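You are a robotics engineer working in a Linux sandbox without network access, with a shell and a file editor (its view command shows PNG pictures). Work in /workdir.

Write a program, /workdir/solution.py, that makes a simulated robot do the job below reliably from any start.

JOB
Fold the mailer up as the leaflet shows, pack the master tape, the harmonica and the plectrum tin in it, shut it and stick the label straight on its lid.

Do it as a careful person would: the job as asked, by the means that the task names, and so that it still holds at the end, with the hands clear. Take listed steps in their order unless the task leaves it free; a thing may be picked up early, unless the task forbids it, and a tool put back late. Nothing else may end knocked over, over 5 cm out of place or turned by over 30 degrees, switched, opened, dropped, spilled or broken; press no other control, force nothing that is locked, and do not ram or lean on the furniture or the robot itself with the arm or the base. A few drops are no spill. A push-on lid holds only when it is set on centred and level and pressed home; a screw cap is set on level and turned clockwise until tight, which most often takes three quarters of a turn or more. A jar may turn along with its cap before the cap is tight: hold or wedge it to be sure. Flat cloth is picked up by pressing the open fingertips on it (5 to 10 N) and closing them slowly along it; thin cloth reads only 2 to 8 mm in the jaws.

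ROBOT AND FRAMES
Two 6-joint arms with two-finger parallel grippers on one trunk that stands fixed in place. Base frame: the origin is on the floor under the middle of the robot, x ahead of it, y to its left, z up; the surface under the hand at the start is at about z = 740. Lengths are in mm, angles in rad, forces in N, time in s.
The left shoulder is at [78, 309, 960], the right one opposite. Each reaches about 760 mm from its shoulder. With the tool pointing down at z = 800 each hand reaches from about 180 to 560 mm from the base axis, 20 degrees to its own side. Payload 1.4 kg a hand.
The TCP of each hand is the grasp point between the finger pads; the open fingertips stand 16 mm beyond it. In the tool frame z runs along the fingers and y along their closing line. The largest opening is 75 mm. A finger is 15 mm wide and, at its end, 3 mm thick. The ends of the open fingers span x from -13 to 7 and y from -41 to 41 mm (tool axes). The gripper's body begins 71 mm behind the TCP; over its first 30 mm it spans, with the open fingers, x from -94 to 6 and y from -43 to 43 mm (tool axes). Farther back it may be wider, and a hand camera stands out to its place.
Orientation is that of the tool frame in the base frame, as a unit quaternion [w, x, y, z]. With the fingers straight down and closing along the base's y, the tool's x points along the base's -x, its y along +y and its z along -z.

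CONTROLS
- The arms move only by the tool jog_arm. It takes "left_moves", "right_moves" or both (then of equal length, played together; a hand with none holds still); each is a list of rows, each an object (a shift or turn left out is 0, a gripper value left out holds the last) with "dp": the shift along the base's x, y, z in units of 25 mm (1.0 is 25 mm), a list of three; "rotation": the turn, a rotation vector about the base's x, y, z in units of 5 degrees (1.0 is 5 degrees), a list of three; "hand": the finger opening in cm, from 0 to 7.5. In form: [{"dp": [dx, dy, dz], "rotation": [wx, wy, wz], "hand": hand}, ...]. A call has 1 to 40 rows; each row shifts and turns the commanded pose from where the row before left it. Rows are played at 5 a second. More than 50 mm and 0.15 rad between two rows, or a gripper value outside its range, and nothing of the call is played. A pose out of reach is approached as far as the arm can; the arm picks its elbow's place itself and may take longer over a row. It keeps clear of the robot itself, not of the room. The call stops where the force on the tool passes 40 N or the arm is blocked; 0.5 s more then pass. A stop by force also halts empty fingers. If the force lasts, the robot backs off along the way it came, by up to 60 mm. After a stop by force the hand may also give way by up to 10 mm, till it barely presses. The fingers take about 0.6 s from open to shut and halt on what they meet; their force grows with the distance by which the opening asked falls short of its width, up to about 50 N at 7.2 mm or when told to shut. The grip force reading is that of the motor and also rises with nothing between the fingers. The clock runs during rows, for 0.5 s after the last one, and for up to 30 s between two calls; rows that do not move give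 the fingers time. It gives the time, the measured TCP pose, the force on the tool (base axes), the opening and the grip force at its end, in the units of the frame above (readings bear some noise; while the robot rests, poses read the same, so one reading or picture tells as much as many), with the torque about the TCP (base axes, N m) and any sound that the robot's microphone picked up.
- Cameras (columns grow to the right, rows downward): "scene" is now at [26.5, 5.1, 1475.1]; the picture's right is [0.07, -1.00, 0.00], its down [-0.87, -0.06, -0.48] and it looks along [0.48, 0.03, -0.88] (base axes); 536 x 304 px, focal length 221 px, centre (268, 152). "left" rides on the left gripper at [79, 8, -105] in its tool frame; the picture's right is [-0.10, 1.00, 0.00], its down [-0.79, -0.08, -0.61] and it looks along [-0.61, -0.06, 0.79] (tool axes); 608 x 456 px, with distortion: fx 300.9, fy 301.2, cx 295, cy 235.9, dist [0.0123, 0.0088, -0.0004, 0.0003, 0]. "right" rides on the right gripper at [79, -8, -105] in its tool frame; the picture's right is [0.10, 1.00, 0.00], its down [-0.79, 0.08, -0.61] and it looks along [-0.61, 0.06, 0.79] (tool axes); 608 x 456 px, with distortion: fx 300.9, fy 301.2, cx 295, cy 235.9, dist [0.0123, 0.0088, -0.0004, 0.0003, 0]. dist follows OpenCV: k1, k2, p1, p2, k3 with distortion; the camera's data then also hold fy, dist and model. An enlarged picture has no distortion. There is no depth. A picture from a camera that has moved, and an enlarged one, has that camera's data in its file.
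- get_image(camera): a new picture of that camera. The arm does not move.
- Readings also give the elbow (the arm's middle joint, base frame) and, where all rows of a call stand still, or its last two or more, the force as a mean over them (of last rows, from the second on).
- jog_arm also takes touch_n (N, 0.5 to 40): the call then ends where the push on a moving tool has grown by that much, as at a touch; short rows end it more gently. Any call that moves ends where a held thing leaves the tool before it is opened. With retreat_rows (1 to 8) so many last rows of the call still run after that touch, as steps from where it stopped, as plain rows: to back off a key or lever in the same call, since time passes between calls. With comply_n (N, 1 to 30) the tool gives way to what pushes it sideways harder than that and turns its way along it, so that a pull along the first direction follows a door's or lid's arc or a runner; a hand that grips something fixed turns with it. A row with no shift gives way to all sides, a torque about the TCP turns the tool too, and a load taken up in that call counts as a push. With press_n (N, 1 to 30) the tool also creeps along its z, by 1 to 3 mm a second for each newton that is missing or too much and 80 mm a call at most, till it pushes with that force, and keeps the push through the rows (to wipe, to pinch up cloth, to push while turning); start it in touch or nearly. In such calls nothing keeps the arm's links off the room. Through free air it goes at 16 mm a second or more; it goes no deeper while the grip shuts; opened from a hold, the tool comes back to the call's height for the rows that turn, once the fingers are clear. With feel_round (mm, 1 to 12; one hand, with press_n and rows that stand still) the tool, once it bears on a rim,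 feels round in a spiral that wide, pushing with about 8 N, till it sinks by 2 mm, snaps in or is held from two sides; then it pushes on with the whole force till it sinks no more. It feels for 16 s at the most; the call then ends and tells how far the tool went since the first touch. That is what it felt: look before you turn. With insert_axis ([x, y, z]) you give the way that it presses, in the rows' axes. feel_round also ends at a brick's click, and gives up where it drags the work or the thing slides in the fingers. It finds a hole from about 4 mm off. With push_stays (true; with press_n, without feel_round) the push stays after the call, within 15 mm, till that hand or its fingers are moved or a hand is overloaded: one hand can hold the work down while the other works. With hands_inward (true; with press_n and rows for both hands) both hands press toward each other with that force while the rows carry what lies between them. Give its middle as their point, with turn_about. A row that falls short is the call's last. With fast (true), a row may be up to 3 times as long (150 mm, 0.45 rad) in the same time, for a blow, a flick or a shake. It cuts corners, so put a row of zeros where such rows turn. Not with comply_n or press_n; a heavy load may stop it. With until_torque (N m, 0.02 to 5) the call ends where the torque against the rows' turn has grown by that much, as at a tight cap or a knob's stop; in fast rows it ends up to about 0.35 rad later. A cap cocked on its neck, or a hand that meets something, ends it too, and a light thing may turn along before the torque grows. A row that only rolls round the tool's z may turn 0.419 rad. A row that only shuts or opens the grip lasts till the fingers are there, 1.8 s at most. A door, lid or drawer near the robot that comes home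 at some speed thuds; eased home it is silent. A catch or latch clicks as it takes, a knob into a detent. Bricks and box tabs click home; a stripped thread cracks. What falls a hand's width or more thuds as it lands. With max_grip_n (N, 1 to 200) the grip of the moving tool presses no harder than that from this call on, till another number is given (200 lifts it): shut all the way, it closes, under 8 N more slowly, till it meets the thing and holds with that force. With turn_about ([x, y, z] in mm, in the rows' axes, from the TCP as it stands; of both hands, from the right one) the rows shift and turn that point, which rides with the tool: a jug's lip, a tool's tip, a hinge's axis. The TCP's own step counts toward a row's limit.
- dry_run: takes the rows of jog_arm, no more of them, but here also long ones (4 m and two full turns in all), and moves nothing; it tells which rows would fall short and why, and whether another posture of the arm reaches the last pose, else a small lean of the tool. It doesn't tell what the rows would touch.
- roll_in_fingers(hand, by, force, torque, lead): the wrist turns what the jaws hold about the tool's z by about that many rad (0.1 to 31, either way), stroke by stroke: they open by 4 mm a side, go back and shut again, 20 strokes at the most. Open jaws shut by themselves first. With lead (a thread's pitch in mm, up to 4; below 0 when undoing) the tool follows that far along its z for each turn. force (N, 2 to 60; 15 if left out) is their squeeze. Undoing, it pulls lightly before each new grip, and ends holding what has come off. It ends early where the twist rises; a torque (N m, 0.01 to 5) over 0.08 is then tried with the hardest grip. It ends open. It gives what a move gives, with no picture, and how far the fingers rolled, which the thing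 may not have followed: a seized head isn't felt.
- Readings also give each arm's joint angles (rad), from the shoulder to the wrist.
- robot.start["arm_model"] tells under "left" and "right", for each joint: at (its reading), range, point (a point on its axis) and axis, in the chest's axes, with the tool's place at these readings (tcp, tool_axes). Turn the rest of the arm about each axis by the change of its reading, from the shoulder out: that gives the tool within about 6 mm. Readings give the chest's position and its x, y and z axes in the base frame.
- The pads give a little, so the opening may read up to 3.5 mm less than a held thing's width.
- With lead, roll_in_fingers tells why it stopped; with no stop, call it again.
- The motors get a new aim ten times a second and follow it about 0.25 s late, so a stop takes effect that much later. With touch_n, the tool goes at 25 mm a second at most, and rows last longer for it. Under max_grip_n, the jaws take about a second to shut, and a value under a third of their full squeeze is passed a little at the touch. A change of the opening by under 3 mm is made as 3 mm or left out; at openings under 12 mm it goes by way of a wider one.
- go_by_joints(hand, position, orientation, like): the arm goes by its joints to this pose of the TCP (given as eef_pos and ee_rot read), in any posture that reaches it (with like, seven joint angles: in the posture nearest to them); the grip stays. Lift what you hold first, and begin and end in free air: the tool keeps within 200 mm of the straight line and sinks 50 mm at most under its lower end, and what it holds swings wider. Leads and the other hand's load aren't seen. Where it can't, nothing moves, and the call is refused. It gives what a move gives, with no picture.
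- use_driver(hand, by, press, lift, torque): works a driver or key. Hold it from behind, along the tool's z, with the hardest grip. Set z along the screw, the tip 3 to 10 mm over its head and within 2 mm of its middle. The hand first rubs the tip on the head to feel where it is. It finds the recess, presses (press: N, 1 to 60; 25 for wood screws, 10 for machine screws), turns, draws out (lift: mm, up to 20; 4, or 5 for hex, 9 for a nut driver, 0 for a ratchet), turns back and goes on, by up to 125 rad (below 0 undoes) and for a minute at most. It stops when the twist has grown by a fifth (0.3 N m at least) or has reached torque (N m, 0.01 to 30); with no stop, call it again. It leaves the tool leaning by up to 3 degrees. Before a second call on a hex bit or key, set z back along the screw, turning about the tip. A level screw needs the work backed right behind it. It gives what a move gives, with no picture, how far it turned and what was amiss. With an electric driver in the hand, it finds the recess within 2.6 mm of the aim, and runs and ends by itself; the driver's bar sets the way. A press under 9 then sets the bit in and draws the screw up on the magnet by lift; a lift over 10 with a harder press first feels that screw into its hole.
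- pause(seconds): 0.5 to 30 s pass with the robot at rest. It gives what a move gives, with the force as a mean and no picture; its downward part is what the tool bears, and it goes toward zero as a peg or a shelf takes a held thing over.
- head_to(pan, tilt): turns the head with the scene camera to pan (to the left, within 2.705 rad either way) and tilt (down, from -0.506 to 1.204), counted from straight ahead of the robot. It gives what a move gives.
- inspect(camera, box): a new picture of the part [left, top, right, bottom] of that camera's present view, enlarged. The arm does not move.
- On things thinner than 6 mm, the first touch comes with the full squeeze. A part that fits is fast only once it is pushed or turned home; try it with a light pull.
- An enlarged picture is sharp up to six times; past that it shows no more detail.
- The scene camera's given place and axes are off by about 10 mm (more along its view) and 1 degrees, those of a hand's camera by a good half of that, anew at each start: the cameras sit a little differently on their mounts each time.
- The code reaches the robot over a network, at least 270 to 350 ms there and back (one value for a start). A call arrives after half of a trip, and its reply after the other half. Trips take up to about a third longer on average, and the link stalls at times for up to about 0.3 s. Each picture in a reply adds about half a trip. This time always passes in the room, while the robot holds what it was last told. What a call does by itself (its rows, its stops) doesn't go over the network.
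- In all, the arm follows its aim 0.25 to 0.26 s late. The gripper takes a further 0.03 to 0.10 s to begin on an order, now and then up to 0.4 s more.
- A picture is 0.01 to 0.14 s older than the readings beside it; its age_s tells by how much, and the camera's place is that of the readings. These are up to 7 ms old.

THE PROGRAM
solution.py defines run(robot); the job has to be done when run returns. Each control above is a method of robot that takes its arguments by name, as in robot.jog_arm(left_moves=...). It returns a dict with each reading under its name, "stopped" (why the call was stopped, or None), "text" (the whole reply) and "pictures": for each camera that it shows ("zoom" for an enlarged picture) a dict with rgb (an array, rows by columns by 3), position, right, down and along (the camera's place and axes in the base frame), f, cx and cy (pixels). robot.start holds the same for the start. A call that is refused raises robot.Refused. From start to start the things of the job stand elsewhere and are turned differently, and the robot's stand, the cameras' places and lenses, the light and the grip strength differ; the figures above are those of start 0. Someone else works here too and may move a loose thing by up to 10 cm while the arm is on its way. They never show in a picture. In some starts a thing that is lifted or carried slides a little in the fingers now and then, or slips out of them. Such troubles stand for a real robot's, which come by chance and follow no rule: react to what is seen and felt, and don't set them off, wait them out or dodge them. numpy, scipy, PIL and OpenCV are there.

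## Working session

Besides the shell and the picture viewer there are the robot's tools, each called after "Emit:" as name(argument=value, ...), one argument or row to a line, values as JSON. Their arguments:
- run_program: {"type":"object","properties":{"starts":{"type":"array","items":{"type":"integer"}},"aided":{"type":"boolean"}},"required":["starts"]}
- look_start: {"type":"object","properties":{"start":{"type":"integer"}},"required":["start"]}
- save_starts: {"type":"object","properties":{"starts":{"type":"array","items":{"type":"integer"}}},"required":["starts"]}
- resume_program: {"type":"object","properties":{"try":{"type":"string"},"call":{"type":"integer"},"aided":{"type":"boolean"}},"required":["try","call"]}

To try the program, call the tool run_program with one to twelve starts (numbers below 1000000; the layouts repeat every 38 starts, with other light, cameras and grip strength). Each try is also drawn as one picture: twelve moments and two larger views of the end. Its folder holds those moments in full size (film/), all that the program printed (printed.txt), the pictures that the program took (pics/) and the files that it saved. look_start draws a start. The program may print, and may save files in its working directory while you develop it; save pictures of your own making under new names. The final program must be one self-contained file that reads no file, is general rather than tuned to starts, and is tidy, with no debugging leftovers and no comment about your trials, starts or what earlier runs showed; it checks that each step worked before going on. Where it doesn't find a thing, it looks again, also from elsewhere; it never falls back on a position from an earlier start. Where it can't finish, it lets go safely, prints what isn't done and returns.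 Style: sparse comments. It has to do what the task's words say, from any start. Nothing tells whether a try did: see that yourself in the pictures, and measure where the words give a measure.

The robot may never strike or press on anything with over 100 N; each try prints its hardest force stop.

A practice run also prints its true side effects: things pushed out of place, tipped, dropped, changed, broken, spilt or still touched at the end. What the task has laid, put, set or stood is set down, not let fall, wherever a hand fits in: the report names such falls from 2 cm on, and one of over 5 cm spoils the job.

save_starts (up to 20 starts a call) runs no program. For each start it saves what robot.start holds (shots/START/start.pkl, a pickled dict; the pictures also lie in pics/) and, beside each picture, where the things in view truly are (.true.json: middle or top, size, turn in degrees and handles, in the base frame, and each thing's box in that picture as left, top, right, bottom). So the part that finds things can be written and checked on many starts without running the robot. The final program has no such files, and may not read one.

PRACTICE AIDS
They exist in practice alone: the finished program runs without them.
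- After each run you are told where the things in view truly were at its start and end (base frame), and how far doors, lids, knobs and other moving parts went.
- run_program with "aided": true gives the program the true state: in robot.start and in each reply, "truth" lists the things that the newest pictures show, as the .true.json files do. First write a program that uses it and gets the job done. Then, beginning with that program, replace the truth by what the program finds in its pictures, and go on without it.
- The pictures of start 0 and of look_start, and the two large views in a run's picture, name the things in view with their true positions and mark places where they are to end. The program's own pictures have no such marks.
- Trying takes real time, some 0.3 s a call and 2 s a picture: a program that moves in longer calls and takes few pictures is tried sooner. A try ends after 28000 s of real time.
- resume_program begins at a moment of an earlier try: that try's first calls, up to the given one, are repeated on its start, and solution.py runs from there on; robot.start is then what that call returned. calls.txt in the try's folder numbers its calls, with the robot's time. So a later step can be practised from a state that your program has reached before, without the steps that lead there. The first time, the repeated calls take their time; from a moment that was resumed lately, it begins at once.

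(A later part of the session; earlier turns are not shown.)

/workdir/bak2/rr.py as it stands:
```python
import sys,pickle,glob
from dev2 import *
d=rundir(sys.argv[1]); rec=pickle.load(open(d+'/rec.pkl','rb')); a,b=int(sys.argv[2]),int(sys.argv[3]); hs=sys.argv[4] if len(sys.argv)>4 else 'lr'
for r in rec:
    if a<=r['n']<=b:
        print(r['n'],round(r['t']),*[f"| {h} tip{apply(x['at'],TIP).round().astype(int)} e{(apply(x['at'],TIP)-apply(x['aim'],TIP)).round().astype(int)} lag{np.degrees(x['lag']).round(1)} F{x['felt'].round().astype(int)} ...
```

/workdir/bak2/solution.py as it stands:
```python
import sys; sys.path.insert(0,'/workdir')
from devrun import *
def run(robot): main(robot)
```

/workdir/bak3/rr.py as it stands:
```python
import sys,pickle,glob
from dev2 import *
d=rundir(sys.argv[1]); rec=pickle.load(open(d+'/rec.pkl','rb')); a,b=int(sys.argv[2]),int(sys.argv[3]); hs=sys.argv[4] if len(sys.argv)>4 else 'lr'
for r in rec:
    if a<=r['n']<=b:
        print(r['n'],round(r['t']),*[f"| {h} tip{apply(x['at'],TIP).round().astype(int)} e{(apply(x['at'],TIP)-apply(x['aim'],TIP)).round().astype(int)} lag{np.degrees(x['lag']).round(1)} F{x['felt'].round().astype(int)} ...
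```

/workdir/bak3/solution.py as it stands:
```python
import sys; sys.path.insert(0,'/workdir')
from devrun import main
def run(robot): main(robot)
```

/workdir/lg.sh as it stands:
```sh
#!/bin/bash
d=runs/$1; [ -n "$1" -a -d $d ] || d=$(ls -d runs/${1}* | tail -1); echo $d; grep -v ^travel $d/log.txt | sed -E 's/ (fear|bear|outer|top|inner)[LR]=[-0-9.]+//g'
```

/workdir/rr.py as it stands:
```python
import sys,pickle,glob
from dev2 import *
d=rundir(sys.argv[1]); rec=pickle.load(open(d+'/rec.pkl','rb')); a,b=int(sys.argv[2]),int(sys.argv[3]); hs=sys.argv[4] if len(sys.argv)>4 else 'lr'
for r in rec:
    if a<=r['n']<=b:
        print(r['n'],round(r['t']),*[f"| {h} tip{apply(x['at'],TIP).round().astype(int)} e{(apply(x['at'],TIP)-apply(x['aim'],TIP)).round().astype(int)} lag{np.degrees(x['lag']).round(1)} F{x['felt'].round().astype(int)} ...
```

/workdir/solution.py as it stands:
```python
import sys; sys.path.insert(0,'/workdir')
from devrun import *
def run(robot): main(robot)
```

Emit:
run_program(
  starts=[122,115,118,120],
  aided=true,
)

```text
start 122: the program ran to its end; ended at 1203 s after 511 calls; force stops 0; side effects: none; picture: runs/086_start122/film.png
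truly, at the start (base frame, mm): mailer middle [535.0, -99.0, 741.0], turned 33.0 degrees; master tape middle [584.0, -497.0, 752.0], turned 52.0 degrees; mailer inside top [532.0, -96.0, 743.0], turned 33.0 degrees; harmonica middle [512.0, -434.0, 753.0], turned 45.0 degrees; plectrum tin middle [447.0, -376.0, 752.0], turned 55.0 degrees; label middle [527.0, 312.0, 815.0], turned -125.0 degrees; mailer left lid wing middle [353.0, 1.0, 741.0], turned to 0.0 degrees (shut 90.0, open 0.0); mailer left back ear middle [397.0, -80.0, 741.0], turned to 0.0 degrees (shut 90.0, open 0.0); mailer tuck flap middle [389.0, 127.0, 741.0], turned to -0.0 degrees (shut 90.0, open 0.0); mailer lid middle [436.0, 54.0, 741.0], turned to -0.0 degrees (shut 90.0, open 0.0); mailer back wall middle [485.0, -22.0, 741.0], turned to -0.0 degrees (shut 90.0, open 0.0); mailer left wall top middle [402.0, -185.0, 741.0], turned to 0.0 degrees (shut 90.0, open 0.0); mailer left inner wall middle [370.0, -205.0, 741.0], turned to 0.0 degrees (shut 90.0, open 0.0); mailer left outer wall middle [434.0, -164.0, 741.0], turned to -0.0 degrees (shut 90.0, open 0.0); mailer right lid wing middle [519.0, 107.0, 741.0], turned to 0.0 degrees (shut 90.0, open 0.0); mailer right back ear middle [574.0, 34.0, 741.0], turned to 0.0 degrees (shut 90.0, open 0.0)
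truly, at the end (base frame, mm): mailer middle [399.0, -58.0, 741.0], turned -96.0 degrees; label middle [396.0, -81.0, 812.0], turned -96.0 degrees; mailer right wall top middle [390.0, -138.0, 813.0], turned to 78.2 degrees (shut 90.0, open 0.0); mailer right outer wall middle [390.0, -141.0, 777.0], turned to 89.7 degrees (shut 90.0, open 0.0); mailer right inner wall middle [390.0, -134.0, 779.0], turned to 101.1 degrees (shut 90.0, open 0.0); mailer right lid wing middle [393.0, -125.0, 784.0], turned to 101.5 degrees (shut 90.0, open 0.0); mailer lid middle [399.0, -58.0, 810.0], turned to 91.5 degrees (shut 90.0, open 0.0); mailer front wall middle [342.0, -52.0, 777.0], turned to 89.4 degrees (shut 90.0, open 0.0); mailer tuck flap middle [345.0, -52.0, 776.0], turned to 88.2 degrees (shut 90.0, open 0.0); mailer left wall top middle [407.0, 21.0, 813.0], turned to 84.9 degrees (shut 90.0, open 0.0); mailer back wall middle [454.0, -64.0, 777.0], turned to 90.9 degrees (shut 90.0, open 0.0); mailer left front ear middle [376.0, 25.0, 776.0], turned to 89.5 degrees (shut 90.0, open 0.0); label feeder middle [558.0, 290.0, 777.0], turned -125.0 degrees; mailer left outer wall middle [408.0, 25.0, 777.0], turned to 89.6 degrees (shut 90.0, open 0.0); mailer left inner wall middle [407.0, 18.0, 778.0], turned to 94.5 degrees (shut 90.0, open 0.0); mailer left lid wing middle [408.0, 10.0, 784.0], turned to 96.3 degrees (shut 90.0, open 0.0)
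truly, parts that move: mailer left lid wing turns from 90 (shut) to 0 (open) degrees: 0 at the start, -0.4 to 163.6 on the way, 96.3 at the end; mailer left back ear turns from 90 (shut) to 0 (open) degrees: 0 at the start, -11.9 to 167.6 on the way, 89.5 at the end; mailer tuck flap turns from 90 (shut) to 0 (open) degrees: -0 at the start, -1.3 to 114.4 on the way, 88.2 at the end; mailer lid turns from 90 (shut) to 0 (open) degrees: -0 at the start, -8 to 91.5 on the way, 91.5 at the end; mailer back wall turns from 90 (shut) to 0 (open) degrees: -0 at the start, -0 to 140.8 on the way, 90.9 at the end; mailer left wall top turns from 90 (shut) to 0 (open) degrees: 0 at the start, -0.1 to 91.9 on the way, 84.9 at the end; mailer left inner wall turns from 90 (shut) to 0 (open) degrees: 0 at the start, 0 to 107.1 on the way, 94.5 at the end; mailer left outer wall turns from 90 (shut) to 0 (open) degrees: -0 at the start, -0.1 to 90.1 on the way, 89.6 at the end

start 115: the program ran to its end; ended at 1061 s after 453 calls; force stops 0; side effects: none; picture: runs/086_start115/film.png
truly, at the start (base frame, mm): mailer middle [523.0, 64.0, 741.0], turned 143.0 degrees; master tape middle [421.0, -339.0, 752.0], turned -113.0 degrees; mailer inside top [521.0, 61.0, 743.0], turned 143.0 degrees; harmonica middle [507.0, -381.0, 753.0], turned -120.0 degrees; plectrum tin middle [585.0, -420.0, 752.0], turned -110.0 degrees; label middle [532.0, 345.0, 815.0], turned -90.0 degrees; mailer right inner wall middle [366.0, 182.0, 741.0], turned to 0.0 degrees (shut 90.0, open 0.0); label feeder middle [570.0, 345.0, 777.0], turned -90.0 degrees; purple post tray middle [500.0, -378.0, 746.0], turned -116.0 degrees; mailer right wall top middle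 [397.0, 159.0, 741.0], turned to 0.0 degrees (shut 90.0, open 0.0); mailer right front ear middle [493.0, 200.0, 741.0], turned to -0.0 degrees (shut 90.0, open 0.0); mailer right outer wall middle [428.0, 136.0, 741.0], turned to -0.0 degrees (shut 90.0, open 0.0); mailer right back ear middle [384.0, 55.0, 741.0], turned to 0.0 degrees (shut 90.0, open 0.0)
truly, at the end (base frame, mm): mailer middle [409.0, -62.0, 741.0], turned -97.0 degrees; label middle [409.0, -82.0, 812.0], turned -97.0 degrees; mailer right wall top middle [399.0, -142.0, 813.0], turned to 79.4 degrees (shut 90.0, open 0.0); mailer right front ear middle [368.0, -138.0, 776.0], turned to 89.6 degrees (shut 90.0, open 0.0); mailer right outer wall middle [399.0, -145.0, 777.0], turned to 89.7 degrees (shut 90.0, open 0.0); mailer right inner wall middle [400.0, -138.0, 779.0], turned to 99.9 degrees (shut 90.0, open 0.0); mailer right lid wing middle [402.0, -132.0, 784.0], turned to 95.1 degrees (shut 90.0, open 0.0); mailer lid middle [409.0, -62.0, 810.0], turned to 91.5 degrees (shut 90.0, open 0.0); mailer front wall middle [352.0, -56.0, 777.0], turned to 89.4 degrees (shut 90.0, open 0.0); mailer tuck flap middle [355.0, -56.0, 776.0], turned to 88.2 degrees (shut 90.0, open 0.0); purple post tray middle [482.0, -376.0, 746.0], turned -116.0 degrees; mailer left wall top middle [418.0, 17.0, 813.0], turned to 83.4 degrees (shut 90.0, open 0.0); mailer left front ear middle [387.0, 21.0, 776.0], turned to 89.5 degrees (shut 90.0, open 0.0); mailer left outer wall middle [418.0, 21.0, 777.0], turned to 89.6 degrees (shut 90.0, open 0.0); mailer back wall middle [464.0, -69.0, 777.0], turned to 91.0 degrees (shut 90.0, open 0.0); mailer left inner wall middle [418.0, 14.0, 778.0], turned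 to 96.0 degrees (shut 90.0, open 0.0)
truly, parts that move: mailer right inner wall turns from 90 (shut) to 0 (open) degrees: 0 at the start, 0 to 115.5 on the way, 99.9 at the end; mailer right wall top turns from 90 (shut) to 0 (open) degrees: 0 at the start, -0.1 to 81.2 on the way, 79.4 at the end; mailer right front ear turns from 90 (shut) to 0 (open) degrees: -0 at the start, -15.9 to 162.8 on the way, 89.6 at the end; mailer right outer wall turns from 90 (shut) to 0 (open) degrees: -0 at the start, -0 to 90.3 on the way, 89.7 at the end; mailer right back ear turns from 90 (shut) to 0 (open) degrees: 0 at the start, -12.6 to 150.7 on the way, 89.5 at the end; mailer tuck flap turns from 90 (shut) to 0 (open) degrees: -0 at the start, -1.2 to 113.4 on the way, 88.2 at the end; mailer back wall turns from 90 (shut) to 0 (open) degrees: -0 at the start, -0 to 141.2 on the way, 91 at the end; mailer right lid wing turns from 90 (shut) to 0 (open) degrees: 0 at the start, 0 to 161.9 on the way, 95.1 at the end

start 118: the program ran to its end; ended at 1148 s after 499 calls; force stops 1, the hardest at 40 N; side effects: none; picture: runs/086_start118/film.png
truly, at the start (base frame, mm): mailer middle [481.0, 92.0, 741.0], turned -72.0 degrees; master tape middle [472.0, -428.0, 752.0], turned 17.0 degrees; mailer inside top [485.0, 93.0, 743.0], turned -72.0 degrees; harmonica middle [449.0, -335.0, 753.0], turned 10.0 degrees; plectrum tin middle [428.0, -251.0, 752.0], turned 20.0 degrees; label middle [546.0, 451.0, 815.0], turned -119.0 degrees; mailer front wall middle [394.0, 64.0, 741.0], turned to 0.0 degrees (shut 90.0, open 0.0); mailer left front ear middle [363.0, 165.0, 741.0], turned to -0.0 degrees (shut 90.0, open 0.0); purple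 post tray middle [451.0, -343.0, 746.0], turned 14.0 degrees; mailer right front ear middle [427.0, -36.0, 741.0], turned to -0.0 degrees (shut 90.0, open 0.0); mailer left outer wall middle [445.0, 205.0, 741.0], turned to -0.0 degrees (shut 90.0, open 0.0); mailer left wall top middle [434.0, 242.0, 741.0], turned to 0.0 degrees (shut 90.0, open 0.0); mailer right inner wall middle [541.0, -95.0, 741.0], turned to 0.0 degrees (shut 90.0, open 0.0); mailer right wall top middle [529.0, -59.0, 741.0], turned to 0.0 degrees (shut 90.0, open 0.0); mailer right outer wall middle [517.0, -22.0, 741.0], turned to -0.0 degrees (shut 90.0, open 0.0); mailer left inner wall middle [422.0, 279.0, 741.0], turned to 0.0 degrees (shut 90.0, open 0.0)
truly, at the end (base frame, mm): mailer middle [427.0, -52.0, 741.0], turned -92.0 degrees; label middle [428.0, -71.0, 812.0], turned -92.0 degrees; mailer right wall top middle [424.0, -133.0, 813.0], turned to 79.8 degrees (shut 90.0, open 0.0); mailer right front ear middle [392.0, -131.0, 776.0], turned to 89.5 degrees (shut 90.0, open 0.0); mailer right outer wall middle [424.0, -136.0, 777.0], turned to 89.7 degrees (shut 90.0, open 0.0); mailer right inner wall middle [424.0, -129.0, 779.0], turned to 99.6 degrees (shut 90.0, open 0.0); mailer right lid wing middle [426.0, -121.0, 784.0], turned to 97.5 degrees (shut 90.0, open 0.0); purple post tray middle [451.0, -343.0, 746.0], turned 14.0 degrees; mailer front wall middle [370.0, -51.0, 777.0], turned to 89.3 degrees (shut 90.0, open 0.0); mailer lid middle [427.0, -52.0, 810.0], turned to 91.4 degrees (shut 90.0, open 0.0); mailer tuck flap middle [373.0, -51.0, 776.0], turned to 88.2 degrees (shut 90.0, open 0.0); mailer left wall top middle [429.0, 28.0, 813.0], turned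 to 82.8 degrees (shut 90.0, open 0.0); mailer left front ear middle [398.0, 29.0, 776.0], turned to 89.5 degrees (shut 90.0, open 0.0); mailer back wall middle [482.0, -54.0, 777.0], turned to 91.0 degrees (shut 90.0, open 0.0); mailer left outer wall middle [429.0, 31.0, 777.0], turned to 89.7 degrees (shut 90.0, open 0.0); mailer left inner wall middle [429.0, 24.0, 778.0], turned to 96.5 degrees (shut 90.0, open 0.0)
truly, parts that move: mailer front wall turns from 90 (shut) to 0 (open) degrees: 0 at the start, 0 to 132.9 on the way, 89.3 at the end; mailer left front ear turns from 90 (shut) to 0 (open) degrees: -0 at the start, -0 to 163.4 on the way, 89.5 at the end; mailer right front ear turns from 90 (shut) to 0 (open) degrees: -0 at the start, -0 to 159.3 on the way, 89.5 at the end; mailer left outer wall turns from 90 (shut) to 0 (open) degrees: -0 at the start, -0 to 89.9 on the way, 89.7 at the end; mailer left wall top turns from 90 (shut) to 0 (open) degrees: 0 at the start, 0 to 98.2 on the way, 82.8 at the end; mailer right inner wall turns from 90 (shut) to 0 (open) degrees: 0 at the start, 0 to 111.1 on the way, 99.6 at the end; mailer right wall top turns from 90 (shut) to 0 (open) degrees: 0 at the start, -0.1 to 81.2 on the way, 79.8 at the end; mailer right outer wall turns from 90 (shut) to 0 (open) degrees: -0 at the start, -0 to 90.3 on the way, 89.7 at the end
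Trouble: stopped in row 26 (right hand): the force on the tool passed its limit at 40 N (the readings are from after the stop); the commanded pose is now the measured one

start 120: the program ran to its end; ended at 1121 s after 490 calls; force stops 0; side effects: none; picture: runs/086_start120/film.png
truly, at the start (base frame, mm): mailer middle [339.0, -64.0, 741.0], turned -92.0 degrees; master tape middle [446.0, -345.0, 752.0], turned 130.0 degrees; mailer inside top [343.0, -64.0, 743.0], turned -92.0 degrees; harmonica middle [370.0, -403.0, 753.0], turned 123.0 degrees; plectrum tin middle [300.0, -455.0, 752.0], turned 133.0 degrees; label middle [417.0, 378.0, 815.0], turned -96.0 degrees; mailer right inner wall middle [332.0, -260.0, 741.0], turned to 0.0 degrees (shut 90.0, open 0.0); mailer right wall top middle [334.0, -222.0, 741.0], turned to 0.0 degrees (shut 90.0, open 0.0); mailer left front ear middle [252.0, 44.0, 741.0], turned to -0.0 degrees (shut 90.0, open 0.0); mailer left outer wall middle [343.0, 55.0, 741.0], turned to -0.0 degrees (shut 90.0, open 0.0); mailer right outer wall middle [335.0, -183.0, 741.0], turned to -0.0 degrees (shut 90.0, open 0.0); mailer left wall top middle [344.0, 94.0, 741.0], turned to 0.0 degrees (shut 90.0, open 0.0); mailer front wall middle [247.0, -61.0, 741.0], turned to 0.0 degrees (shut 90.0, open 0.0); mailer right front ear middle [245.0, -166.0, 741.0], turned to -0.0 degrees (shut 90.0, open 0.0); mailer left inner wall middle [345.0, 132.0, 741.0], turned to 0.0 degrees (shut 90.0, open 0.0); mailer right back ear middle [426.0, -172.0, 741.0], turned to 0.0 degrees (shut 90.0, open 0.0)
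truly, at the end (base frame, mm): mailer middle [406.0, -41.0, 741.0], turned -96.0 degrees; label middle [408.0, -63.0, 812.0], turned -97.0 degrees; mailer right wall top middle [397.0, -121.0, 813.0], turned to 79.7 degrees (shut 90.0, open 0.0); mailer right outer wall middle [397.0, -124.0, 777.0], turned to 89.7 degrees (shut 90.0, open 0.0); mailer right inner wall middle [398.0, -117.0, 779.0], turned to 99.6 degrees (shut 90.0, open 0.0); purple post tray middle [383.0, -399.0, 746.0], turned 127.0 degrees; mailer right lid wing middle [401.0, -109.0, 784.0], turned to 98.1 degrees (shut 90.0, open 0.0); label feeder middle [455.0, 375.0, 777.0], turned -96.0 degrees; mailer left wall top middle [415.0, 38.0, 813.0], turned to 83.0 degrees (shut 90.0, open 0.0); mailer lid middle [407.0, -41.0, 810.0], turned to 91.5 degrees (shut 90.0, open 0.0); mailer left front ear middle [384.0, 42.0, 776.0], turned to 89.5 degrees (shut 90.0, open 0.0); mailer front wall middle [350.0, -35.0, 777.0], turned to 89.4 degrees (shut 90.0, open 0.0); mailer tuck flap middle [353.0, -35.0, 776.0], turned to 88.1 degrees (shut 90.0, open 0.0); mailer left outer wall middle [416.0, 42.0, 777.0], turned to 89.7 degrees (shut 90.0, open 0.0); mailer left inner wall middle [415.0, 35.0, 778.0], turned to 96.4 degrees (shut 90.0, open 0.0); mailer left lid wing middle [416.0, 27.0, 784.0], turned to 96.4 degrees (shut 90.0, open 0.0)
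truly, parts that move: mailer right inner wall turns from 90 (shut) to 0 (open) degrees: 0 at the start, 0 to 109.7 on the way, 99.6 at the end; mailer right wall top turns from 90 (shut) to 0 (open) degrees: 0 at the start, 0 to 80.6 on the way, 79.7 at the end; mailer left front ear turns from 90 (shut) to 0 (open) degrees: -0 at the start, -0 to 166.2 on the way, 89.5 at the end; mailer left outer wall turns from 90 (shut) to 0 (open) degrees: -0 at the start, -0.1 to 89.8 on the way, 89.7 at the end; mailer right outer wall turns from 90 (shut) to 0 (open) degrees: -0 at the start, -0 to 90.2 on the way, 89.7 at the end; mailer left wall top turns from 90 (shut) to 0 (open) degrees: 0 at the start, 0 to 97.4 on the way, 83 at the end; mailer front wall turns from 90 (shut) to 0 (open) degrees: 0 at the start, 0 to 133.9 on the way, 89.4 at the end; mailer right front ear turns from 90 (shut) to 0 (open) degrees: -0 at the start, -0 to 158 on the way, 89.5 at the end
```

```bash
cd /workdir; cp final.py solution.py; for s in 122 115 118 120; do echo == $s; ./lg.sh 086_start$s | grep -E 'FAILED|STOPPED|TIGHT|TEXT' | grep -v -i click | cut -c1-260 | head -12;  ./lg.sh 086_start$s | grep -A9 '== wing' | cut -c1-230; done
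```

```text
== 122
  TIGHT 173 hands 21 joint margins [37.5 65.5]
  TIGHT 233 hands 29 joint margins [54.4 59.3]
  TIGHT 234 hands 27 joint margins [54.4 58.6]
  TIGHT 259 hands 17 joint margins [55.  42.2]
  TIGHT 260 hands 17 joint margins [54.9 42.2]
  TIGHT 261 hands 17 joint margins [55.5 42.2]
  TIGHT 262 hands 27 joint margins [59.5 42.3]
  TIGHT 263 hands 29 joint margins [58.4 42.2]
  TIGHT 264 hands 29 joint margins [58.3 42.2]
  TIGHT 265 hands 28 joint margins [57.5 42.3]
  TIGHT 266 hands 30 joint margins [57.7 42.3]
  TIGHT 267 hands 29 joint margins [57.8 42.3]
== wing
locate [384.3 -58.9] -96.17 {} moved [-0.6  0.4 -0.1] 674 963
front pinch 2.7 @398,-59,1,-96 back=90.2 front=89.1 wingR=101.6
wing [ 5.8 -2.1  7.3] [ 1.2 -1.   0.2] [-3.3  1.8  1.7] @399,-59,0,-96 front=88.4 wingL=163.3 lid=-8.0 tuck=60.3
wing @399,-59,1,-96 back=89.0 front=88.4 wingL=96.5 lid=-8.0 wingR=101.6 tuck=60.3
locate [381.8 -59.3] -96.4 {'lid': 0, 'wingL': 85} moved [ 0.  -2.1 -0.3] 877 1161
locate [381.7 -59.4] -96.37 {'lid': 0, 'wingL': 5} moved [ 0.2 -2.2 -0.3] 839 1202
   truth [399.0, -59.0, 741.0] -96.0 @399,-59,0,-96 front=89.0 lid=-1.3 wingR=101.6 tuck=60.3
CHECKPOINT wing call 434 t 1027.6
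== shut
== 115
  TIGHT 120 hands 24 joint margins [36.6 70.2]
  TIGHT 180 hands 19 joint margins [51.8 55. ]
  TIGHT 181 hands 18 joint margins [51.8 54.7]
  TIGHT 207 hands 18 joint margins [61.  42.4]
  TIGHT 208 hands 18 joint margins [61.  42.4]
  TIGHT 209 hands 13 joint margins [61.8 42.4]
  TIGHT 210 hands 21 joint margins [62.7 42.4]
  TIGHT 211 hands 23 joint margins [61.1 42.6]
  TIGHT 212 hands 23 joint margins [61.1 42.6]
  TIGHT 213 hands 23 joint margins [60.6 42.5]
  TIGHT 214 hands 26 joint margins [60.3 42.5]
  TIGHT 215 hands 25 joint margins [60.3 42.5]
== wing
locate [406. -55.] -96.19 {} moved [-0.7  0.8  0.3] 725 940
front pinch 2.5 @408,-63,1,-97 back=90.1 front=89.2 wingR=95.2
wing [ 5.7 -3.2 11.1] [ 0.2 -3.  -0.8] [-3.1  1.8  1.4] @409,-63,0,-97 front=88.7 wingL=163.6 lid=-7.9 tuck=57.3
wing @409,-63,1,-97 back=89.0 front=88.6 wingL=96.7 lid=-7.9 wingR=95.2 tuck=57.3
locate [404.7 -55. ] -97.25 {'lid': 0, 'wingL': 87} moved [-0.5 -0.6 -0.8] 1005 1237
locate [404.6 -54.9] -97.24 {'lid': 0, 'wingL': 9} moved [-0.6 -0.7 -0.8] 973 1261
   truth [409.0, -63.0, 741.0] -97.0 @409,-63,0,-97 front=89.0 lid=-1.3 wingR=95.2 tuck=57.3
CHECKPOINT wing call 373 t 877.0
== shut
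== 118
STOPPED 63 stopped in row 26 (right hand): the force on the tool passed its limit at 40 N (the readings are from after the stop); the commanded pose is now the measured one
FAILED stopped in row 26 (right hand): the force on the tool passed its limit at 40 N (the readings are from after the stop); the commanded pose is now the measured one ['back_wall:98', 'bring:83', 'slide_blank:164', 'slide:157', 'drag:197', 'move:64', 'play:3
STOPPED 218 stopped in row 23 (right hand): the held thing left the tool; the commanded pose is now the measured one
STOPPED 219 stopped in row 1 (right hand): the held thing left the tool; the commanded pose is now the measured one
  TIGHT 227 hands 30 joint margins [41.8 57.4]
  TIGHT 228 hands 18 joint margins [41.8 55.4]
  TIGHT 229 hands 5 joint margins [41.8 53. ]
  TIGHT 230 hands 4 joint margins [41.8 52.7]
STOPPED 231 stopped in row 4 (right hand): the held thing left the tool; the commanded pose is now the measured one
  TIGHT 234 hands 30 joint margins [41.9 57.2]
  TIGHT 258 hands 22 joint margins [66.9 41.4]
  TIGHT 259 hands 22 joint margins [67.1 41.4]
== wing
locate [421.4 -58.3] -91.44 {} moved [-0.2  0.9  0.5] 733 993
front pinch 2.7 @427,-53,1,-91 back=90.3 front=89.2 wingR=97.8
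wing [ 6.4 -2.   8.5] [-0.1  1.   0.8] [-3.3  1.7  1.8] @427,-53,0,-91 front=88.2 wingL=165.1 lid=-7.8 tuck=59.0
wing @427,-53,1,-91 back=88.9 front=88.2 wingL=97.3 lid=-7.8 wingR=97.7 tuck=59.0
locate [419.3 -58. ] -92.17 {'lid': 1, 'wingL': 98} moved [-0.4 -1.2 -0.3] 1052 1276
locate [419.2 -58. ] -92.18 {'lid': 1, 'wingL': 0} moved [-0.4 -1.2 -0.3] 996 1275
   truth [427.0, -53.0, 741.0] -91.0 @427,-53,0,-91 front=88.9 lid=-1.3 wingR=97.7 tuck=58.9
CHECKPOINT wing call 417 t 968.4
== shut
== 120
STOPPED 199 stopped in row 23 (right hand): the held thing left the tool; the commanded pose is now the measured one
  TIGHT 234 hands 19 joint margins [70.7 44.5]
  TIGHT 235 hands 19 joint margins [70.3 44.5]
  TIGHT 236 hands 15 joint margins [71.  44.5]
  TIGHT 237 hands 24 joint margins [64.7 44.5]
  TIGHT 238 hands 27 joint margins [63.1 44.6]
  TIGHT 239 hands 28 joint margins [63.  44.6]
  TIGHT 240 hands 29 joint margins [62.5 44.6]
  TIGHT 243 hands 29 joint margins [62.4 44.6]
  TIGHT 244 hands 30 joint margins [61.3 44.6]
  TIGHT 468 hands 84 joint margins [ 1.4 51.6]
== wing
locate [400.6 -37.3] -95.91 {} moved [-0.9  0.9  0.6] 679 967
front pinch 2.5 @406,-42,1,-97 back=90.2 front=89.2 wingR=98.2
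wing [ 5.4 -1.5  6.4] [-1.1 -0.1  0.4] [-3.3  1.6  1.8] @406,-41,0,-96 front=88.5 wingL=163.6 lid=-7.5 tuck=57.7
wing @406,-41,1,-96 back=89.0 front=88.5 wingL=96.6 lid=-7.5 wingR=98.2 tuck=57.7
locate [397.  -37.3] -96.86 {'lid': 0, 'wingL': 89} moved [-0.5 -2.7 -0.3] 946 1222
locate [396.8 -37.3] -96.85 {'lid': 0, 'wingL': -1} moved [-0.5 -2.9 -0.3] 918 1248
   truth [406.0, -42.0, 741.0] -96.0 @406,-42,0,-96 wingR=98.2 tuck=57.7
CHECKPOINT wing call 410 t 946.2
== shut
```

```bash
cd /workdir; cat model.py | sed -n 1,215p; cat runs/085_start122/pics/461_zoom.json
```

```text
import cv2
from functools import cached_property, lru_cache
from scipy.ndimage import map_coordinates
from kin import *


def mirrored(points, sx=1, sy=1):
    return [(x * sx, y * sy) for x, y in points]


def both_sides(half):
    return half + mirrored(half[::-1], -1)


def both_ends(half):
    return half + mirrored(half[::-1], 1, -1)


def make_panels():
    """name: (parent, point on the crease, axis of the crease, outline); x to the right, y toward the lid."""
    panels = {
        'floor': (None, None, None, both_sides([(83.3, -56.5), (83.3, 56.5)])),
        'front': ('floor', (0, -56.5), (-1, 0), both_sides([(80, -56.5), (80, -127.4), (11, -127.4), (9.5, -122), (5.5, -118)])),
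        'back': ('floor', (0, 56.5), (1, 0), both_sides([(80, 56.5), (80, 127.2)])),
        'lid': ('back', (0, 127.2), (1, 0), both_sides([(72.3, 127.2), (72.3, 237.2)])),
        'tuck': ('lid', (0, 237.2), (1, 0), both_sides([(67, 237.2), (67, 278), (64.5, 288), (59, 295), (52, 299.5), (43, 301.3)]))}
    ear = [(80, 59.2), (127.5, 59.2), (131.7, 63.5), (131.7, 109.5), (106.5, 123.5), (80, 125.4)]
    wing = [(72.3, 129.5), (83, 130.5), (93, 134.5), (105, 143), (118, 157), (133.2, 175.5), (133.2, 208), (72.3, 229.5)]
    for s, n in ((-1, 'L'), (1, 'R')):
        for name, parent, x, outline in (
                ('outer', 'floor', 83.3, both_ends([(83.3, 56.5), (91, 57.9), (154.3, 57.9)])),
                ('top', 'outer' + n, 154.3, both_ends([(154.3, 53.7), (161.1, 53.6)])),
                ('inner', 'top' + n, 161.1, both_ends([(161.1, 53.6), (228.7, 50.8)])),
                ('fear', 'front', 80, mirrored(ear, 1, -1)), ('bear', 'back', 80, ear), ('wing', 'lid', 72.3, wing)):
            panels[name + n] = (parent, (s * x, 0), (0, -s), mirrored(outline, s))
    return panels


PANELS = make_panels()
CARD = 1.0


def panel_poses(angles):
    out = {'floor': pose((0, 0, CARD))}
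    for name, (parent, point, axis, _) in PANELS.items():
        if parent:
            a = np.radians(angles.get(name, 0))
            R = rx(a * axis[0]) if axis[0] else ry(a * axis[1])
            p = np.array([*point, 0.])
            out[name] = out[parent] @ pose(p - R @ p, R)
    return out


def make_samples(step=4):
    out = {}
    for name, (_, _, _, outline) in PANELS.items():
        a = np.array(outline, float)
        b = np.roll(a, -1, 0)
        way = np.sign(np.sum(a[:, 0] * b[:, 1] - a[:, 1] * b[:, 0]))
        rows = []
        for p, q in zip(a, b):
            n = int(np.linalg.norm(q - p) / step)
            d = unit(q - p)
            rows += [(*(p + (q - p) * (i + .5) / n), 0, *d * way, 0) for i in range(n)]
        out[name] = np.array(rows)
    return out


def make_cloud(outline, step=10):
    outline = np.array(outline, 'f4')
    lo, hi = outline.min(0), outline.max(0)
    xs, ys = (np.linspace(a, b, int((b - a) / step) + 2) for a, b in zip(lo, hi))
    return np.array([(x, y, 0) for x in xs for y in ys if cv2.pointPolygonTest(outline, (float(x), float(y)), True) > -3])


SAMPLES = make_samples()
CLOUDS = {name: make_cloud(panel[3]) for name, panel in PANELS.items()}


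TINTS = {'wood': (0, 0), 'grey': (-.34, -.06), 'teal': (-1, .28), 'green': (-.74, .56), 'purple': (-.55, -.42), 'maroon': (-.05, -.5),
         'red': (1, -.62), 'yellow': (.75, .3), 'brown': (.62, -.05)}


class View:
    hidden = wood = None

    def __init__(self, pic):
        self.rgb = pic['rgb']
        self.T = pose(pic['position'], np.column_stack([pic['right'], pic['down'], pic['along']]))
        self.T[:3, :3] = Rot.from_matrix(self.T[:3, :3]).as_matrix()
        self.f = np.array([pic['f'], pic.get('fy', pic['f'])])
        self.c = np.array([pic['cx'], pic['cy']]) - .5
        self.k = pic.get('dist', [0, 0, 0, 0, 0])
        self.size = self.rgb.shape[1::-1]
        smooth = cv2.GaussianBlur(self.rgb.astype('f4'), (0, 0), .8)
        r, g, b = np.moveaxis(smooth, -1, 0)
        self.smooth = smooth
        self.chroma = (g + b) / 2 - r
        self.teal = (self.chroma > .09 * (r + g + b) + 2) & (g - r > .09 * (r + g + b) + 2) & (b - r > .4 * (g - r))

    @cached_property
    def tint(self):
        r, g, b = np.moveaxis(np.log(self.smooth + 6), -1, 0)
        return np.stack([r - b, g - (r + b) / 2, (r + g + b) / 3], -1)

    def wood_tint(self, points):
        uv = self.project(points).reshape(-1, 2)
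        x, y = uv[self.inside(uv)].round().astype(int).T
        r, g, b = self.smooth[y, x].T
        return np.median(self.tint[y, x][(r > g) & (g > b) & (r < 1.5 * g) & (r > 1.1 * b) & (r > 50) & (self.hidden[y, x] == 0)], 0)

    @cached_property
    def colours(self):
        tint = self.tint - self.wood
        nearest = np.argmin([np.sum((tint[..., :2] - t) ** 2 * (1, 2.5), -1) for t in TINTS.values()], 0)
        return np.select([(tint[..., 2] < -1.05) & (nearest < 2), (tint[..., 2] > -.42) & (nearest == 1)],
                         [len(TINTS), len(TINTS) + 1], nearest)

    def weighed(self, other=0., **weights):
        """A picture of weights, by the colour of each pixel; zero where an arm is in the way."""
        return np.array([weights.get(name, other) for name in (*TINTS, 'dark', 'white')], 'f4')[self.colours] * (self.hidden == 0)

    def project(self, points, T=None):
        c = apply(inv(self.T if T is None else T), points)
        xy = c[..., :2] / np.maximum(c[..., 2:], 10)
        r2 = np.minimum(np.sum(xy ** 2, -1, keepdims=True), 4)
        k1, k2, p1, p2 = self.k[:4]
        skew = 2 * xy * (xy @ (p2, p1))[..., None] + r2 * (p2, p1)
        return (xy * (1 + k1 * r2 + k2 * r2 ** 2) + skew) * self.f + self.c

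    def sample(self, image, pixels, order=1):
        return map_coordinates(image, [pixels[..., 1], pixels[..., 0]], order=order, mode='nearest')

    def inside(self, pixels, margin=2):
        return np.all((pixels > margin) & (pixels < np.array(self.size) - 1 - margin), -1)


def in_front(outline, camera):
    """The part of a polygon that lies in front of a camera."""
    depth, out = apply(inv(camera), outline)[:, 2] - 15, []
    for p, q, a, b in zip(outline, np.roll(outline, -1, 0), depth, np.roll(depth, -1)):
        out += [p] * int(a > 0) + ([p + (q - p) * a / (a - b)] if a * b < 0 else [])
    return np.array(out)


def silhouette(view, box, angles, T=None):
    mask = np.zeros(view.size[::-1], np.uint8)
    for name, P in panel_poses(angles).items():
        outline = in_front(apply(box @ P, [(x, y, 0) for x, y in PANELS[name][3]]), view.T if T is None else T)
        if len(outline):
            cv2.fillPoly(mask, [np.round(view.project(outline, T) * 8).astype(np.int32)], 1, shift=3)
    return mask


def find_edges(view, box, angles, reach, T=None, names=None):
    """Points of the model's outline, and where the teal ends beside each of them in the picture."""
    mask = silhouette(view, box, angles, T)
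    found = {}
    steps = np.arange(-reach - 3, reach + 3.1, .5)
    for name, P in panel_poses(angles).items():
        if names and name not in names:
            continue
        s = SAMPLES[name]
        uv = view.project(apply(box @ P, s[:, :3]), T)
        d = view.project(apply(box @ P, s[:, :3] + s[:, 3:]), T) - uv
        n = d[:, ::-1] * (1, -1) / (np.linalg.norm(d, axis=1, keepdims=True) + 1e-9)
        a, b = (view.sample(mask, uv + k * n, 0).astype(int) for k in (2.5, -2.5))
        n = n * (b - a)[:, None]
        ok = (a != b) & view.inside(uv) & (view.sample(mask, uv + 6 * n, 0) == 0) & (view.sample(view.hidden, uv, 0) == 0)
        if not ok.any():
            continue
        line = uv[ok, None] + steps[:, None] * n[ok, None]
        chroma, teal = view.sample(view.chroma, line), view.sample(view.teal.astype('f4'), line) > .5
        fall = (chroma[:, 4:-8] - chroma[:, 8:-4])
        good = teal[:, :-12] & ~teal[:, 12:] & view.inside(line[:, 12:]) & view.inside(line[:, :-12])
        good &= view.sample(view.hidden, line[:, 12:], 0) == 0
        i = np.argmax(fall * good / (1 + (steps[6:-6] / reach) ** 2), 1).clip(1, fall.shape[1] - 2)
        j = np.arange(len(i))
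        lo, mid, hi = fall[j, i - 1], fall[j, i], fall[j, i + 1]
        shift = steps[6:-6][i] + .25 * np.clip((lo - hi) / np.minimum(lo - 2 * mid + hi, -1e-3), -2, 2)
        keep = good[j, i] & (mid > 3)
        found[name] = (s[ok][keep, :3], n[ok][keep], (uv[ok] + shift[:, None] * n[ok])[keep], ok.sum())
    return found


def edge_errors(view, box, angles, edges, T=None):
    poses = panel_poses(angles)
    out = [np.sum((view.project(apply(box @ poses[name], p), T) - uv) * n, 1) for name, (p, n, uv, _) in edges.items()]
    return np.concatenate(out + [np.zeros(0)])


def fit(views, state, sigma, reaches=(16, 10, 6, 4, 3, 3), names=None):
    """Robust fit of parameters x; state(x) gives the box pose, its angles and the camera poses."""
    sigma = np.asarray(sigma, float)
    x = np.zeros(len(sigma))
    for reach in reaches:
        box, angles, cams = state(x * sigma)
        edges = [find_edges(v, box, angles, reach, T, names) for v, T in zip(views, cams)]

        def errors(y):
            box, angles, cams = state(y * sigma)
            return np.concatenate([edge_errors(v, box, angles, e, T) for v, e, T in zip(views, edges, cams)])
        for _ in range(3):
            e = errors(x)
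            J = np.column_stack([(errors(x + .01 * d) - e) * 100 for d in np.eye(len(x))])
            w = .1 / (1 + (e / (reach / 3)) ** 2) ** 2 * (3 / reach) ** 2
            H = J.T @ (J * w[:, None]) + np.eye(len(x))
            x = x - np.linalg.solve(H, J.T @ (w * e) + x)
    e = errors(x)
    total = sum(v[3] for d in edges for v in d.values())
    return x * sigma, np.linalg.inv(H) * np.outer(sigma, sigma), int(np.sum(np.abs(e) < 1.5)), total


def nudge(x):
    return pose(x[:3], turn(np.radians(x[3:6])))
{"position": [31.8, 0.1, 1480.0], "right": [0.0005, -1.0, 0.0], "down": [-0.8417, -0.0004, -0.54], "along": [0.54, 0.0003, -0.8417], "f": 713.2, "cx": 212.0, "cy": 139.2, "age_s": 0.041}
```

```bash
cd /workdir; cat plan.py; cat geo.py
```

```text
from room import *
from copy import copy
from itertools import product

ROOM = 25
PRESS_SPOTS = np.array([(x, y, 2) for x, y in both_sides([(190, 0), (135, 0), (85, -85), (85, 85), (80, 185),
                                                            (30, 255), (35, -85), (35, 160), (50, 0)])])


def hand_axes(a, out=0, near=0, spin=0):
    """Fingers down, camera toward the robot; then spun, leaned toward the robot and leaned to the arm's own side."""
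    out, near, spin = np.radians([out * a.side, near, spin * a.side])
    return rx(-out) @ ry(-near) @ rz(-spin) @ tool_axes(DOWN, (-1, 0, 0))


def tip_pose(point, R, tip=TIP):
    return pose(np.array(point, float) - R @ tip, R)


def raised(T, by):
    return pose(UP * by) @ T


def backed(T, by):
    return T @ pose((0, 0, -by))


def go(rig, m, a, T, opening=None, **options):
    rig.travel(a, T, np.vstack([m.cloud(), obstacles(rig)]), opening, **options)


def stand_by(rig, m, *arms):
    for a in arms or rig.arms:
        go(rig, m, a, tip_pose((290, 260 * a.side, TABLE + 200), hand_axes(a, 46, 22, 60)), rest=1)


def room_at(tree, a, T, opening=0, push=0 * UP, margin=0):
    """The least room in mm that a hand has: to things, to the robot's body and, at 3 mm a degree, to the joints' limits."""
    q, play = a.joints_for(T)
    u, hand = q + a.yielding(q, push), arm_points(a.hand, ik(a.hand, T)[0], opening, 2)
    return min(3 * np.degrees(min(play, (u - Q_LOW).min(), (Q_HIGH - u).min())),
               body_room(chain(a.hand, u)[2]) + 5, tree.query(hand, distance_upper_bound=ROOM + margin)[0].min() - margin)


def spare_reach(a, T):
    """How far the arm is from being stretched out, where its friction makes fine moves jump."""
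    _, shoulder, elbow, wrist = chain(a.hand, a.joints_for(T)[0])[0][:4]
    return np.linalg.norm(elbow - shoulder) + np.linalg.norm(wrist - elbow) - np.linalg.norm(wrist - shoulder)


class Cramped(Exception):
    pass


class Phantom(Arm):
    at = property(lambda self: self.aim)


class Rehearsal:
    """Stands in for the rig: moves nothing, and keeps the least room that a piece of work leaves."""

    def __init__(self, rig, m, tree, needed):
        vars(self).update(vars(rig), things=dict(rig.things), m=m, tree=tree, needed=needed, room=ROOM, heard=0)
        self.left, self.right = self.arms = [copy(a) for a in rig.arms]
        for a in self.arms:
            a.__class__ = Phantom

    @property
    def clicks(self):
        self.heard += 2
        return self.heard

    def angles(self): return ''  # dev

    def note(self, room):
        self.room = min(self.room, room)
        if self.room <= self.needed:
            raise Cramped

    def move(self, goals, grip=None, push=None, **_):
        for a, opening in (grip or {}).items():
            self.grip(a, np.max(opening))
        for a, poses in goals.items():
            poses, pushes = np.reshape(poses, (-1, 4, 4)), np.reshape((push or {}).get(a, a.push), (-1, 3))
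            for i, T in enumerate(poses):
                a.aim, a.push = T, pushes[min(i, len(pushes) - 1)]
                self.note(room_at(self.tree, a, T, a.opening, a.push))

    def travel(self, a, goal, _, opening=None, **__):
        self.move({a: goal}, {a: a.opening if opening is None else opening}, {a: 0 * UP})

    def lead(self, a, steps, *_, **__):
        for T, push in steps:
            self.move({a: T}, push={a: push})
            self.note(spare_reach(a, T))

    def grip(self, a, opening, *_, **__):
        a.opening = max(opening, 5)


def choose(rig, m, work, options, things=None):
    """Rehearse the work for (cost, arguments) options; returns the arguments that leave most room for their cost, and that room."""
    tree, best = cKDTree(obstacles(rig) if things is None else things), (-np.inf, None, None)
    for cost, arguments in sorted(options, key=lambda o: o[0]):
        if ROOM - cost <= best[0]:
            break
        trial = Rehearsal(rig, Mailer(m.T, m.angles), tree, best[0] + cost)
        try:
            work(trial, trial.m, *arguments)
            best = (trial.room - cost, arguments, trial.room)
        except Cramped:
            pass
    return best[1:]


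def places(x, y, yaw, turns=(-10, -5, 0, 5, 10)):
    return [(np.linalg.norm((dx, dy / 2, 4 * turn)) / 8, level(x + dx, y + dy, yaw + turn))
            for dx, dy, turn in product(range(-45, 46, 15), range(-160, 161, 20), turns)]


def place_for(rig, m, options, *steps, things=None):
    """Where the mailer should stand for these steps, and the room that it leaves there."""
    def work(rig, m, T):
        m.T = T
        rig.note(on_table(rig, T[:3, 3]) - 40)
        rig.note(rig.tree.query(m.cloud()[::2], distance_upper_bound=ROOM)[0].min() + 5)
        for step in steps:
            step(rig, m)
    (T,), room = choose(rig, m, work, [(cost, (T,)) for cost, T in options], things)
    log('place', len(options), T[:2, 3], yaw_of(T), 'room', room)
    return T, room


def slide_path(rig, m, goal):
    """Poses that lead the mailer to the goal, turning it about its middle, clear of the things round it."""
    shape = apply(inv(m.T), m.cloud())[::3]
    middle, tree = shape.mean(0) * (1, 1, 0), cKDTree(obstacles(rig, 'walls'))
    ends, paths = [apply(T, middle)[:2] for T in (m.T, goal)], []
    least = wrap(yaw_of(goal) - yaw_of(m.T))
    for turn in (least, least - 360 * np.sign(least))[:1 + (abs(least) > 100)]:
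        yaws = yaw_of(m.T) + np.linspace(0, turn, int(max(abs(turn) / 9, gap(goal, m.T)[0] / 30)) + 3)

        def poses(x):
            return [level(*p, yaw) @ pose(-middle) for p, yaw in zip([*x.reshape(-1, 2), ends[1]], yaws[1:])]

        def costs(x):
            near = [np.maximum(25 - tree.query(apply(T, shape), distance_upper_bound=25)[0], 0) for T in poses(x)]
            return np.r_[np.diff([ends[0], *x.reshape(-1, 2), ends[1]], axis=0).ravel(), np.linalg.norm(near, 4, axis=1)]
        result = least_squares(costs, np.linspace(*ends, len(yaws))[1:-1].ravel(), diff_step=3e-3, max_nfev=8)
        paths.append((result.cost + 20 * abs(turn), poses(result.x)))
    return min(paths, key=lambda p: p[0])[1]


def pressing(a, p):
    """The shut fingers lean so that the edge of one pad lies on the card."""
    x, y = p[0] - 60, p[1] * a.side - 300
    heading = np.clip(np.degrees(np.arctan2(y, x)) - np.interp(np.hypot(x, y), (200, 500), (90, 0)), -90, 15)
    return tip_pose(p, rot(UP, (heading + 90) * a.side) @ hand_axes(a, 42))


def press_spots(rig, m, path):
    """How far along the path two fingertips can lead the flat blank in one go, and their poses on the way."""
    tree = cKDTree(obstacles(rig))
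    tracks = np.array([apply(T, PRESS_SPOTS) for T in (m.T, *path[:6])])

    pushes = np.stack([drag_forces(track) for track in tracks.swapaxes(0, 1)], 1)

    def room(a, p, push):
        T = pressing(a, p)
        strain = np.linalg.norm(a.compliance(ik(a.hand, T)[0], 0 * TIP) @ (11 * DOWN))
        return min(room_at(tree, a, T, 0, push), room_at(tree, a, T, 0, 11 * DOWN), on_table(rig, p) - 10, 15 - (strain - STRAIN) / 4)
    fits = [np.minimum.accumulate([[room(a, *spot) for spot in zip(*stage)] for stage in zip(tracks, pushes)]) for a in rig.arms]
    apart = np.minimum.accumulate(tracks[:, :, None, 1] - tracks[:, None, :, 1])
    worth = (np.minimum(np.minimum(fits[0][:, :, None], fits[1][:, None]), 15) * 20
             + np.linalg.norm(PRESS_SPOTS[:, None] - PRESS_SPOTS, axis=2))
    worth = (worth + apart.clip(None, 250) / 3 + 40 * np.arange(len(worth))[:, None, None])[1:]
    for n, i, j in zip(*np.unravel_index(np.argsort(-worth, None), worth.shape)):
        if apart[n + 1, i, j] > 40 and all(hand_gap(rig, *map(pressing, rig.arms, track[[i, j]])) > 45 for track in tracks[:n + 2]):
            log('spots', n + 1, len(path), PRESS_SPOTS[i], PRESS_SPOTS[j], fits[0][n + 1, i], fits[1][n + 1, j], apart[n + 1, i, j])
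            return path[n], {a: [pressing(a, p) for p in tracks[:n + 2, k]] for a, k in zip(rig.arms, (i, j))}
    raise Failed('the hands found no room on the blank')


def hand_gap(rig, *poses):
    left, right = (arm_points(a.hand, ik(a.hand, T)[0], 0) for a, T in zip(rig.arms, poses))
    return cKDTree(left).query(right, distance_upper_bound=60)[0].min()


def drag_forces(track):
    return np.array([11 * (DOWN + .5 * unit(d + 1e-6)) for d in np.gradient(track, axis=0)])


def drag(rig, poses):
    """Press the fingertips on the card and slide it over the table."""
    rig.move({a: raised(p[0], 14) for a, p in poses.items()}, speed=20)
    rig.move({a: [p[0]] * 2 for a, p in poses.items()}, push={a: [DOWN * 0, DOWN * 11] for a in poses}, speed=6, rest=1)
    rig.move(poses, push={a: drag_forces([apply(T, TIP) for T in p]) for a, p in poses.items()}, speed=11, rest=2)
    rig.move({a: [raised(p[-1], z) for z in (0, 6, 70)] for a, p in poses.items()}, push={a: [DOWN * 2, DOWN * 0] for a in poses}, speed=20)
from rig import *

EDGE = np.array([-7, 2.8, 13.])


def flap_axes(lean, twist, spin, way):
    """Fingers down and closing across a crease; then spun, twisted along the crease and leaned outward (degrees)."""
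    lean, twist, spin = np.radians([lean, twist * way, spin * way])
    return ry(lean) @ rx(twist) @ rz(spin) @ tool_axes(DOWN, (0, -way, 0))


def placed(frame, point, R, tip=TIP):
    R = frame[:3, :3] @ R
    return pose(apply(frame, point) - R @ tip, R)


def crease(box, x, y, outward):
    return box @ level(x, y, outward, 1.5)


def polar(angle, r, y=0., behind=0.):
    return ry(-np.radians(angle)) @ (r, y, -behind)
```

```bash
cd /workdir; for s in 115 116 118 120; do echo == $s; cat runs/085_start$s/printed.txt | cut -c1-200; done; ./lg.sh 086_start118 | grep -B8 -A8 'STOPPED 63' | cut -c1-220; python3 rr.py 086_start118 59 66
```

```text
== 115
Trouble: a hand could not get to its aim
Trouble: a hand could not get to its aim
The mailer is folded, packed, shut and labelled.
== 116
Trouble: stopped in row 4 (right hand): the held thing left the tool; the commanded pose is now the measured one
The mailer is folded, packed, shut and labelled.
== 118
Trouble: stopped in row 26 (right hand): the force on the tool passed its limit at 40 N (the readings are from after the stop); the commanded pose is now the measured one
The mailer is folded, packed, shut and labelled.
== 120
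Trouble: stopped in row 3 (left hand): the force on the tool passed its limit at 40 N (the readings are from after the stop); the commanded pose is now the measured one
The mailer is folded, packed, shut and labelled.
locate [477.9  85.4] -73.16 {} moved [ 0.  -0.1 -0. ] 404 409
   truth [481.0, 92.0, 741.0] -72.0 @481,92,0,-72 
CHECKPOINT look call 55 t 102.3
== back
place 595 [393. 171.] -176.0 room 24.32
passing 47.53
spots 6 13 [-135    0    2] [190   0   2] 16.61 8.94 279.67
locate [478.7  85.7] -73.23 {} moved [-0.   0.8 -0.1] 655 664
STOPPED 63 stopped in row 26 (right hand): the force on the tool passed its limit at 40 N (the readings are from after the stop); the commanded pose is now the measured one
FAILED stopped in row 26 (right hand): the force on the tool passed its limit at 40 N (the readings are from after the stop); the commanded pose is now the measured one ['back_wall:98', 'bring:83', 'slide_blank:164', 'sl
locate [475.9 111.9] -90.35 {} moved [-26.    5.7 -17.2] 663 1108
   truth [482.0, 123.0, 742.0] -92.0 @482,123,1,-92 front=0.2
place 595 [393. 171.] -176.0 room 24.32
passing 52.44
spots 4 11 [-135    0    2] [190   0   2] 14.91 11.34 277.12
locate [479.4 115.9] -92.81 {} moved [-4.   3.4 -2.5] 683 706
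locate [464.4 142.4] -116.69 {} moved [-18.9  25.3   4.8] 1095 1104
61 125 | l tip[437 216 755] e[-2  2 -1] lag[ 0.6  0.9  0.7 -1.8  0.7  0.9] F[0 1 1] p[0 0 0] | r tip[532 -97 755] e[-1  0 -1] lag[ 0.4  1.1  0.8 -1.8  0.5  0.3] F[0 0 1] p[0 0 0]
62 127 | l tip[440 217 742] e[1 2 0] lag[ 0.5  3.4  1.2  3.7  6.  -1. ] F[-2  1 13] p[  0   0 -11] | r tip[530 -97 736] e[-3 -1 -6] lag[ 0.3  3.   2.   7.   2.2 -1.8] F[2 1 6] p[  0   0 -11]
63 134 | l tip[490 256 744] e[0 0 0] lag[0. 0. 0. 0. 0. 0.] F[-2  2  4] p[0 0 0] | r tip[357 -61 737] e[0 0 0] lag[0. 0. 0. 0. 0. 0.] F[0 1 0] p[0 0 0]
64 135 | l tip[490 256 745] e[0 0 1] lag[ 0.1  0.  -0.  -0.   0.2  0.1] F[-1  1  2] p[0 0 0] | r tip[357 -59 738] e[0 2 1] lag[-0.1 -0.2  0.   0.   0.1 -0.5] F[ 0 -1  0] p[0 0 0]
65 138 | l tip[490 256 745] e[0 0 1] lag[ 0.   0.   0.  -0.   0.2  0.1] F[0 0 0] p[0 0 0] | r tip[344 -90 804] e[-2  4 -1] lag[-1.  -1.4 -0.   2.  -0.8 -1.5] F[ 1  2 -1] p[0 0 0]
66 139 | l tip[489 257 745] e[0 1 0] lag[ 0.1 -0.2 -0.1 -0.2  0.   0.2] F[0 0 0] p[0 0 0] | r tip[343 -90 804] e[-3  3 -2] lag[-0.9 -1.3 -0.1  1.5 -0.8 -1.5] F[ 1  1 -1] p[0 0 0]
```

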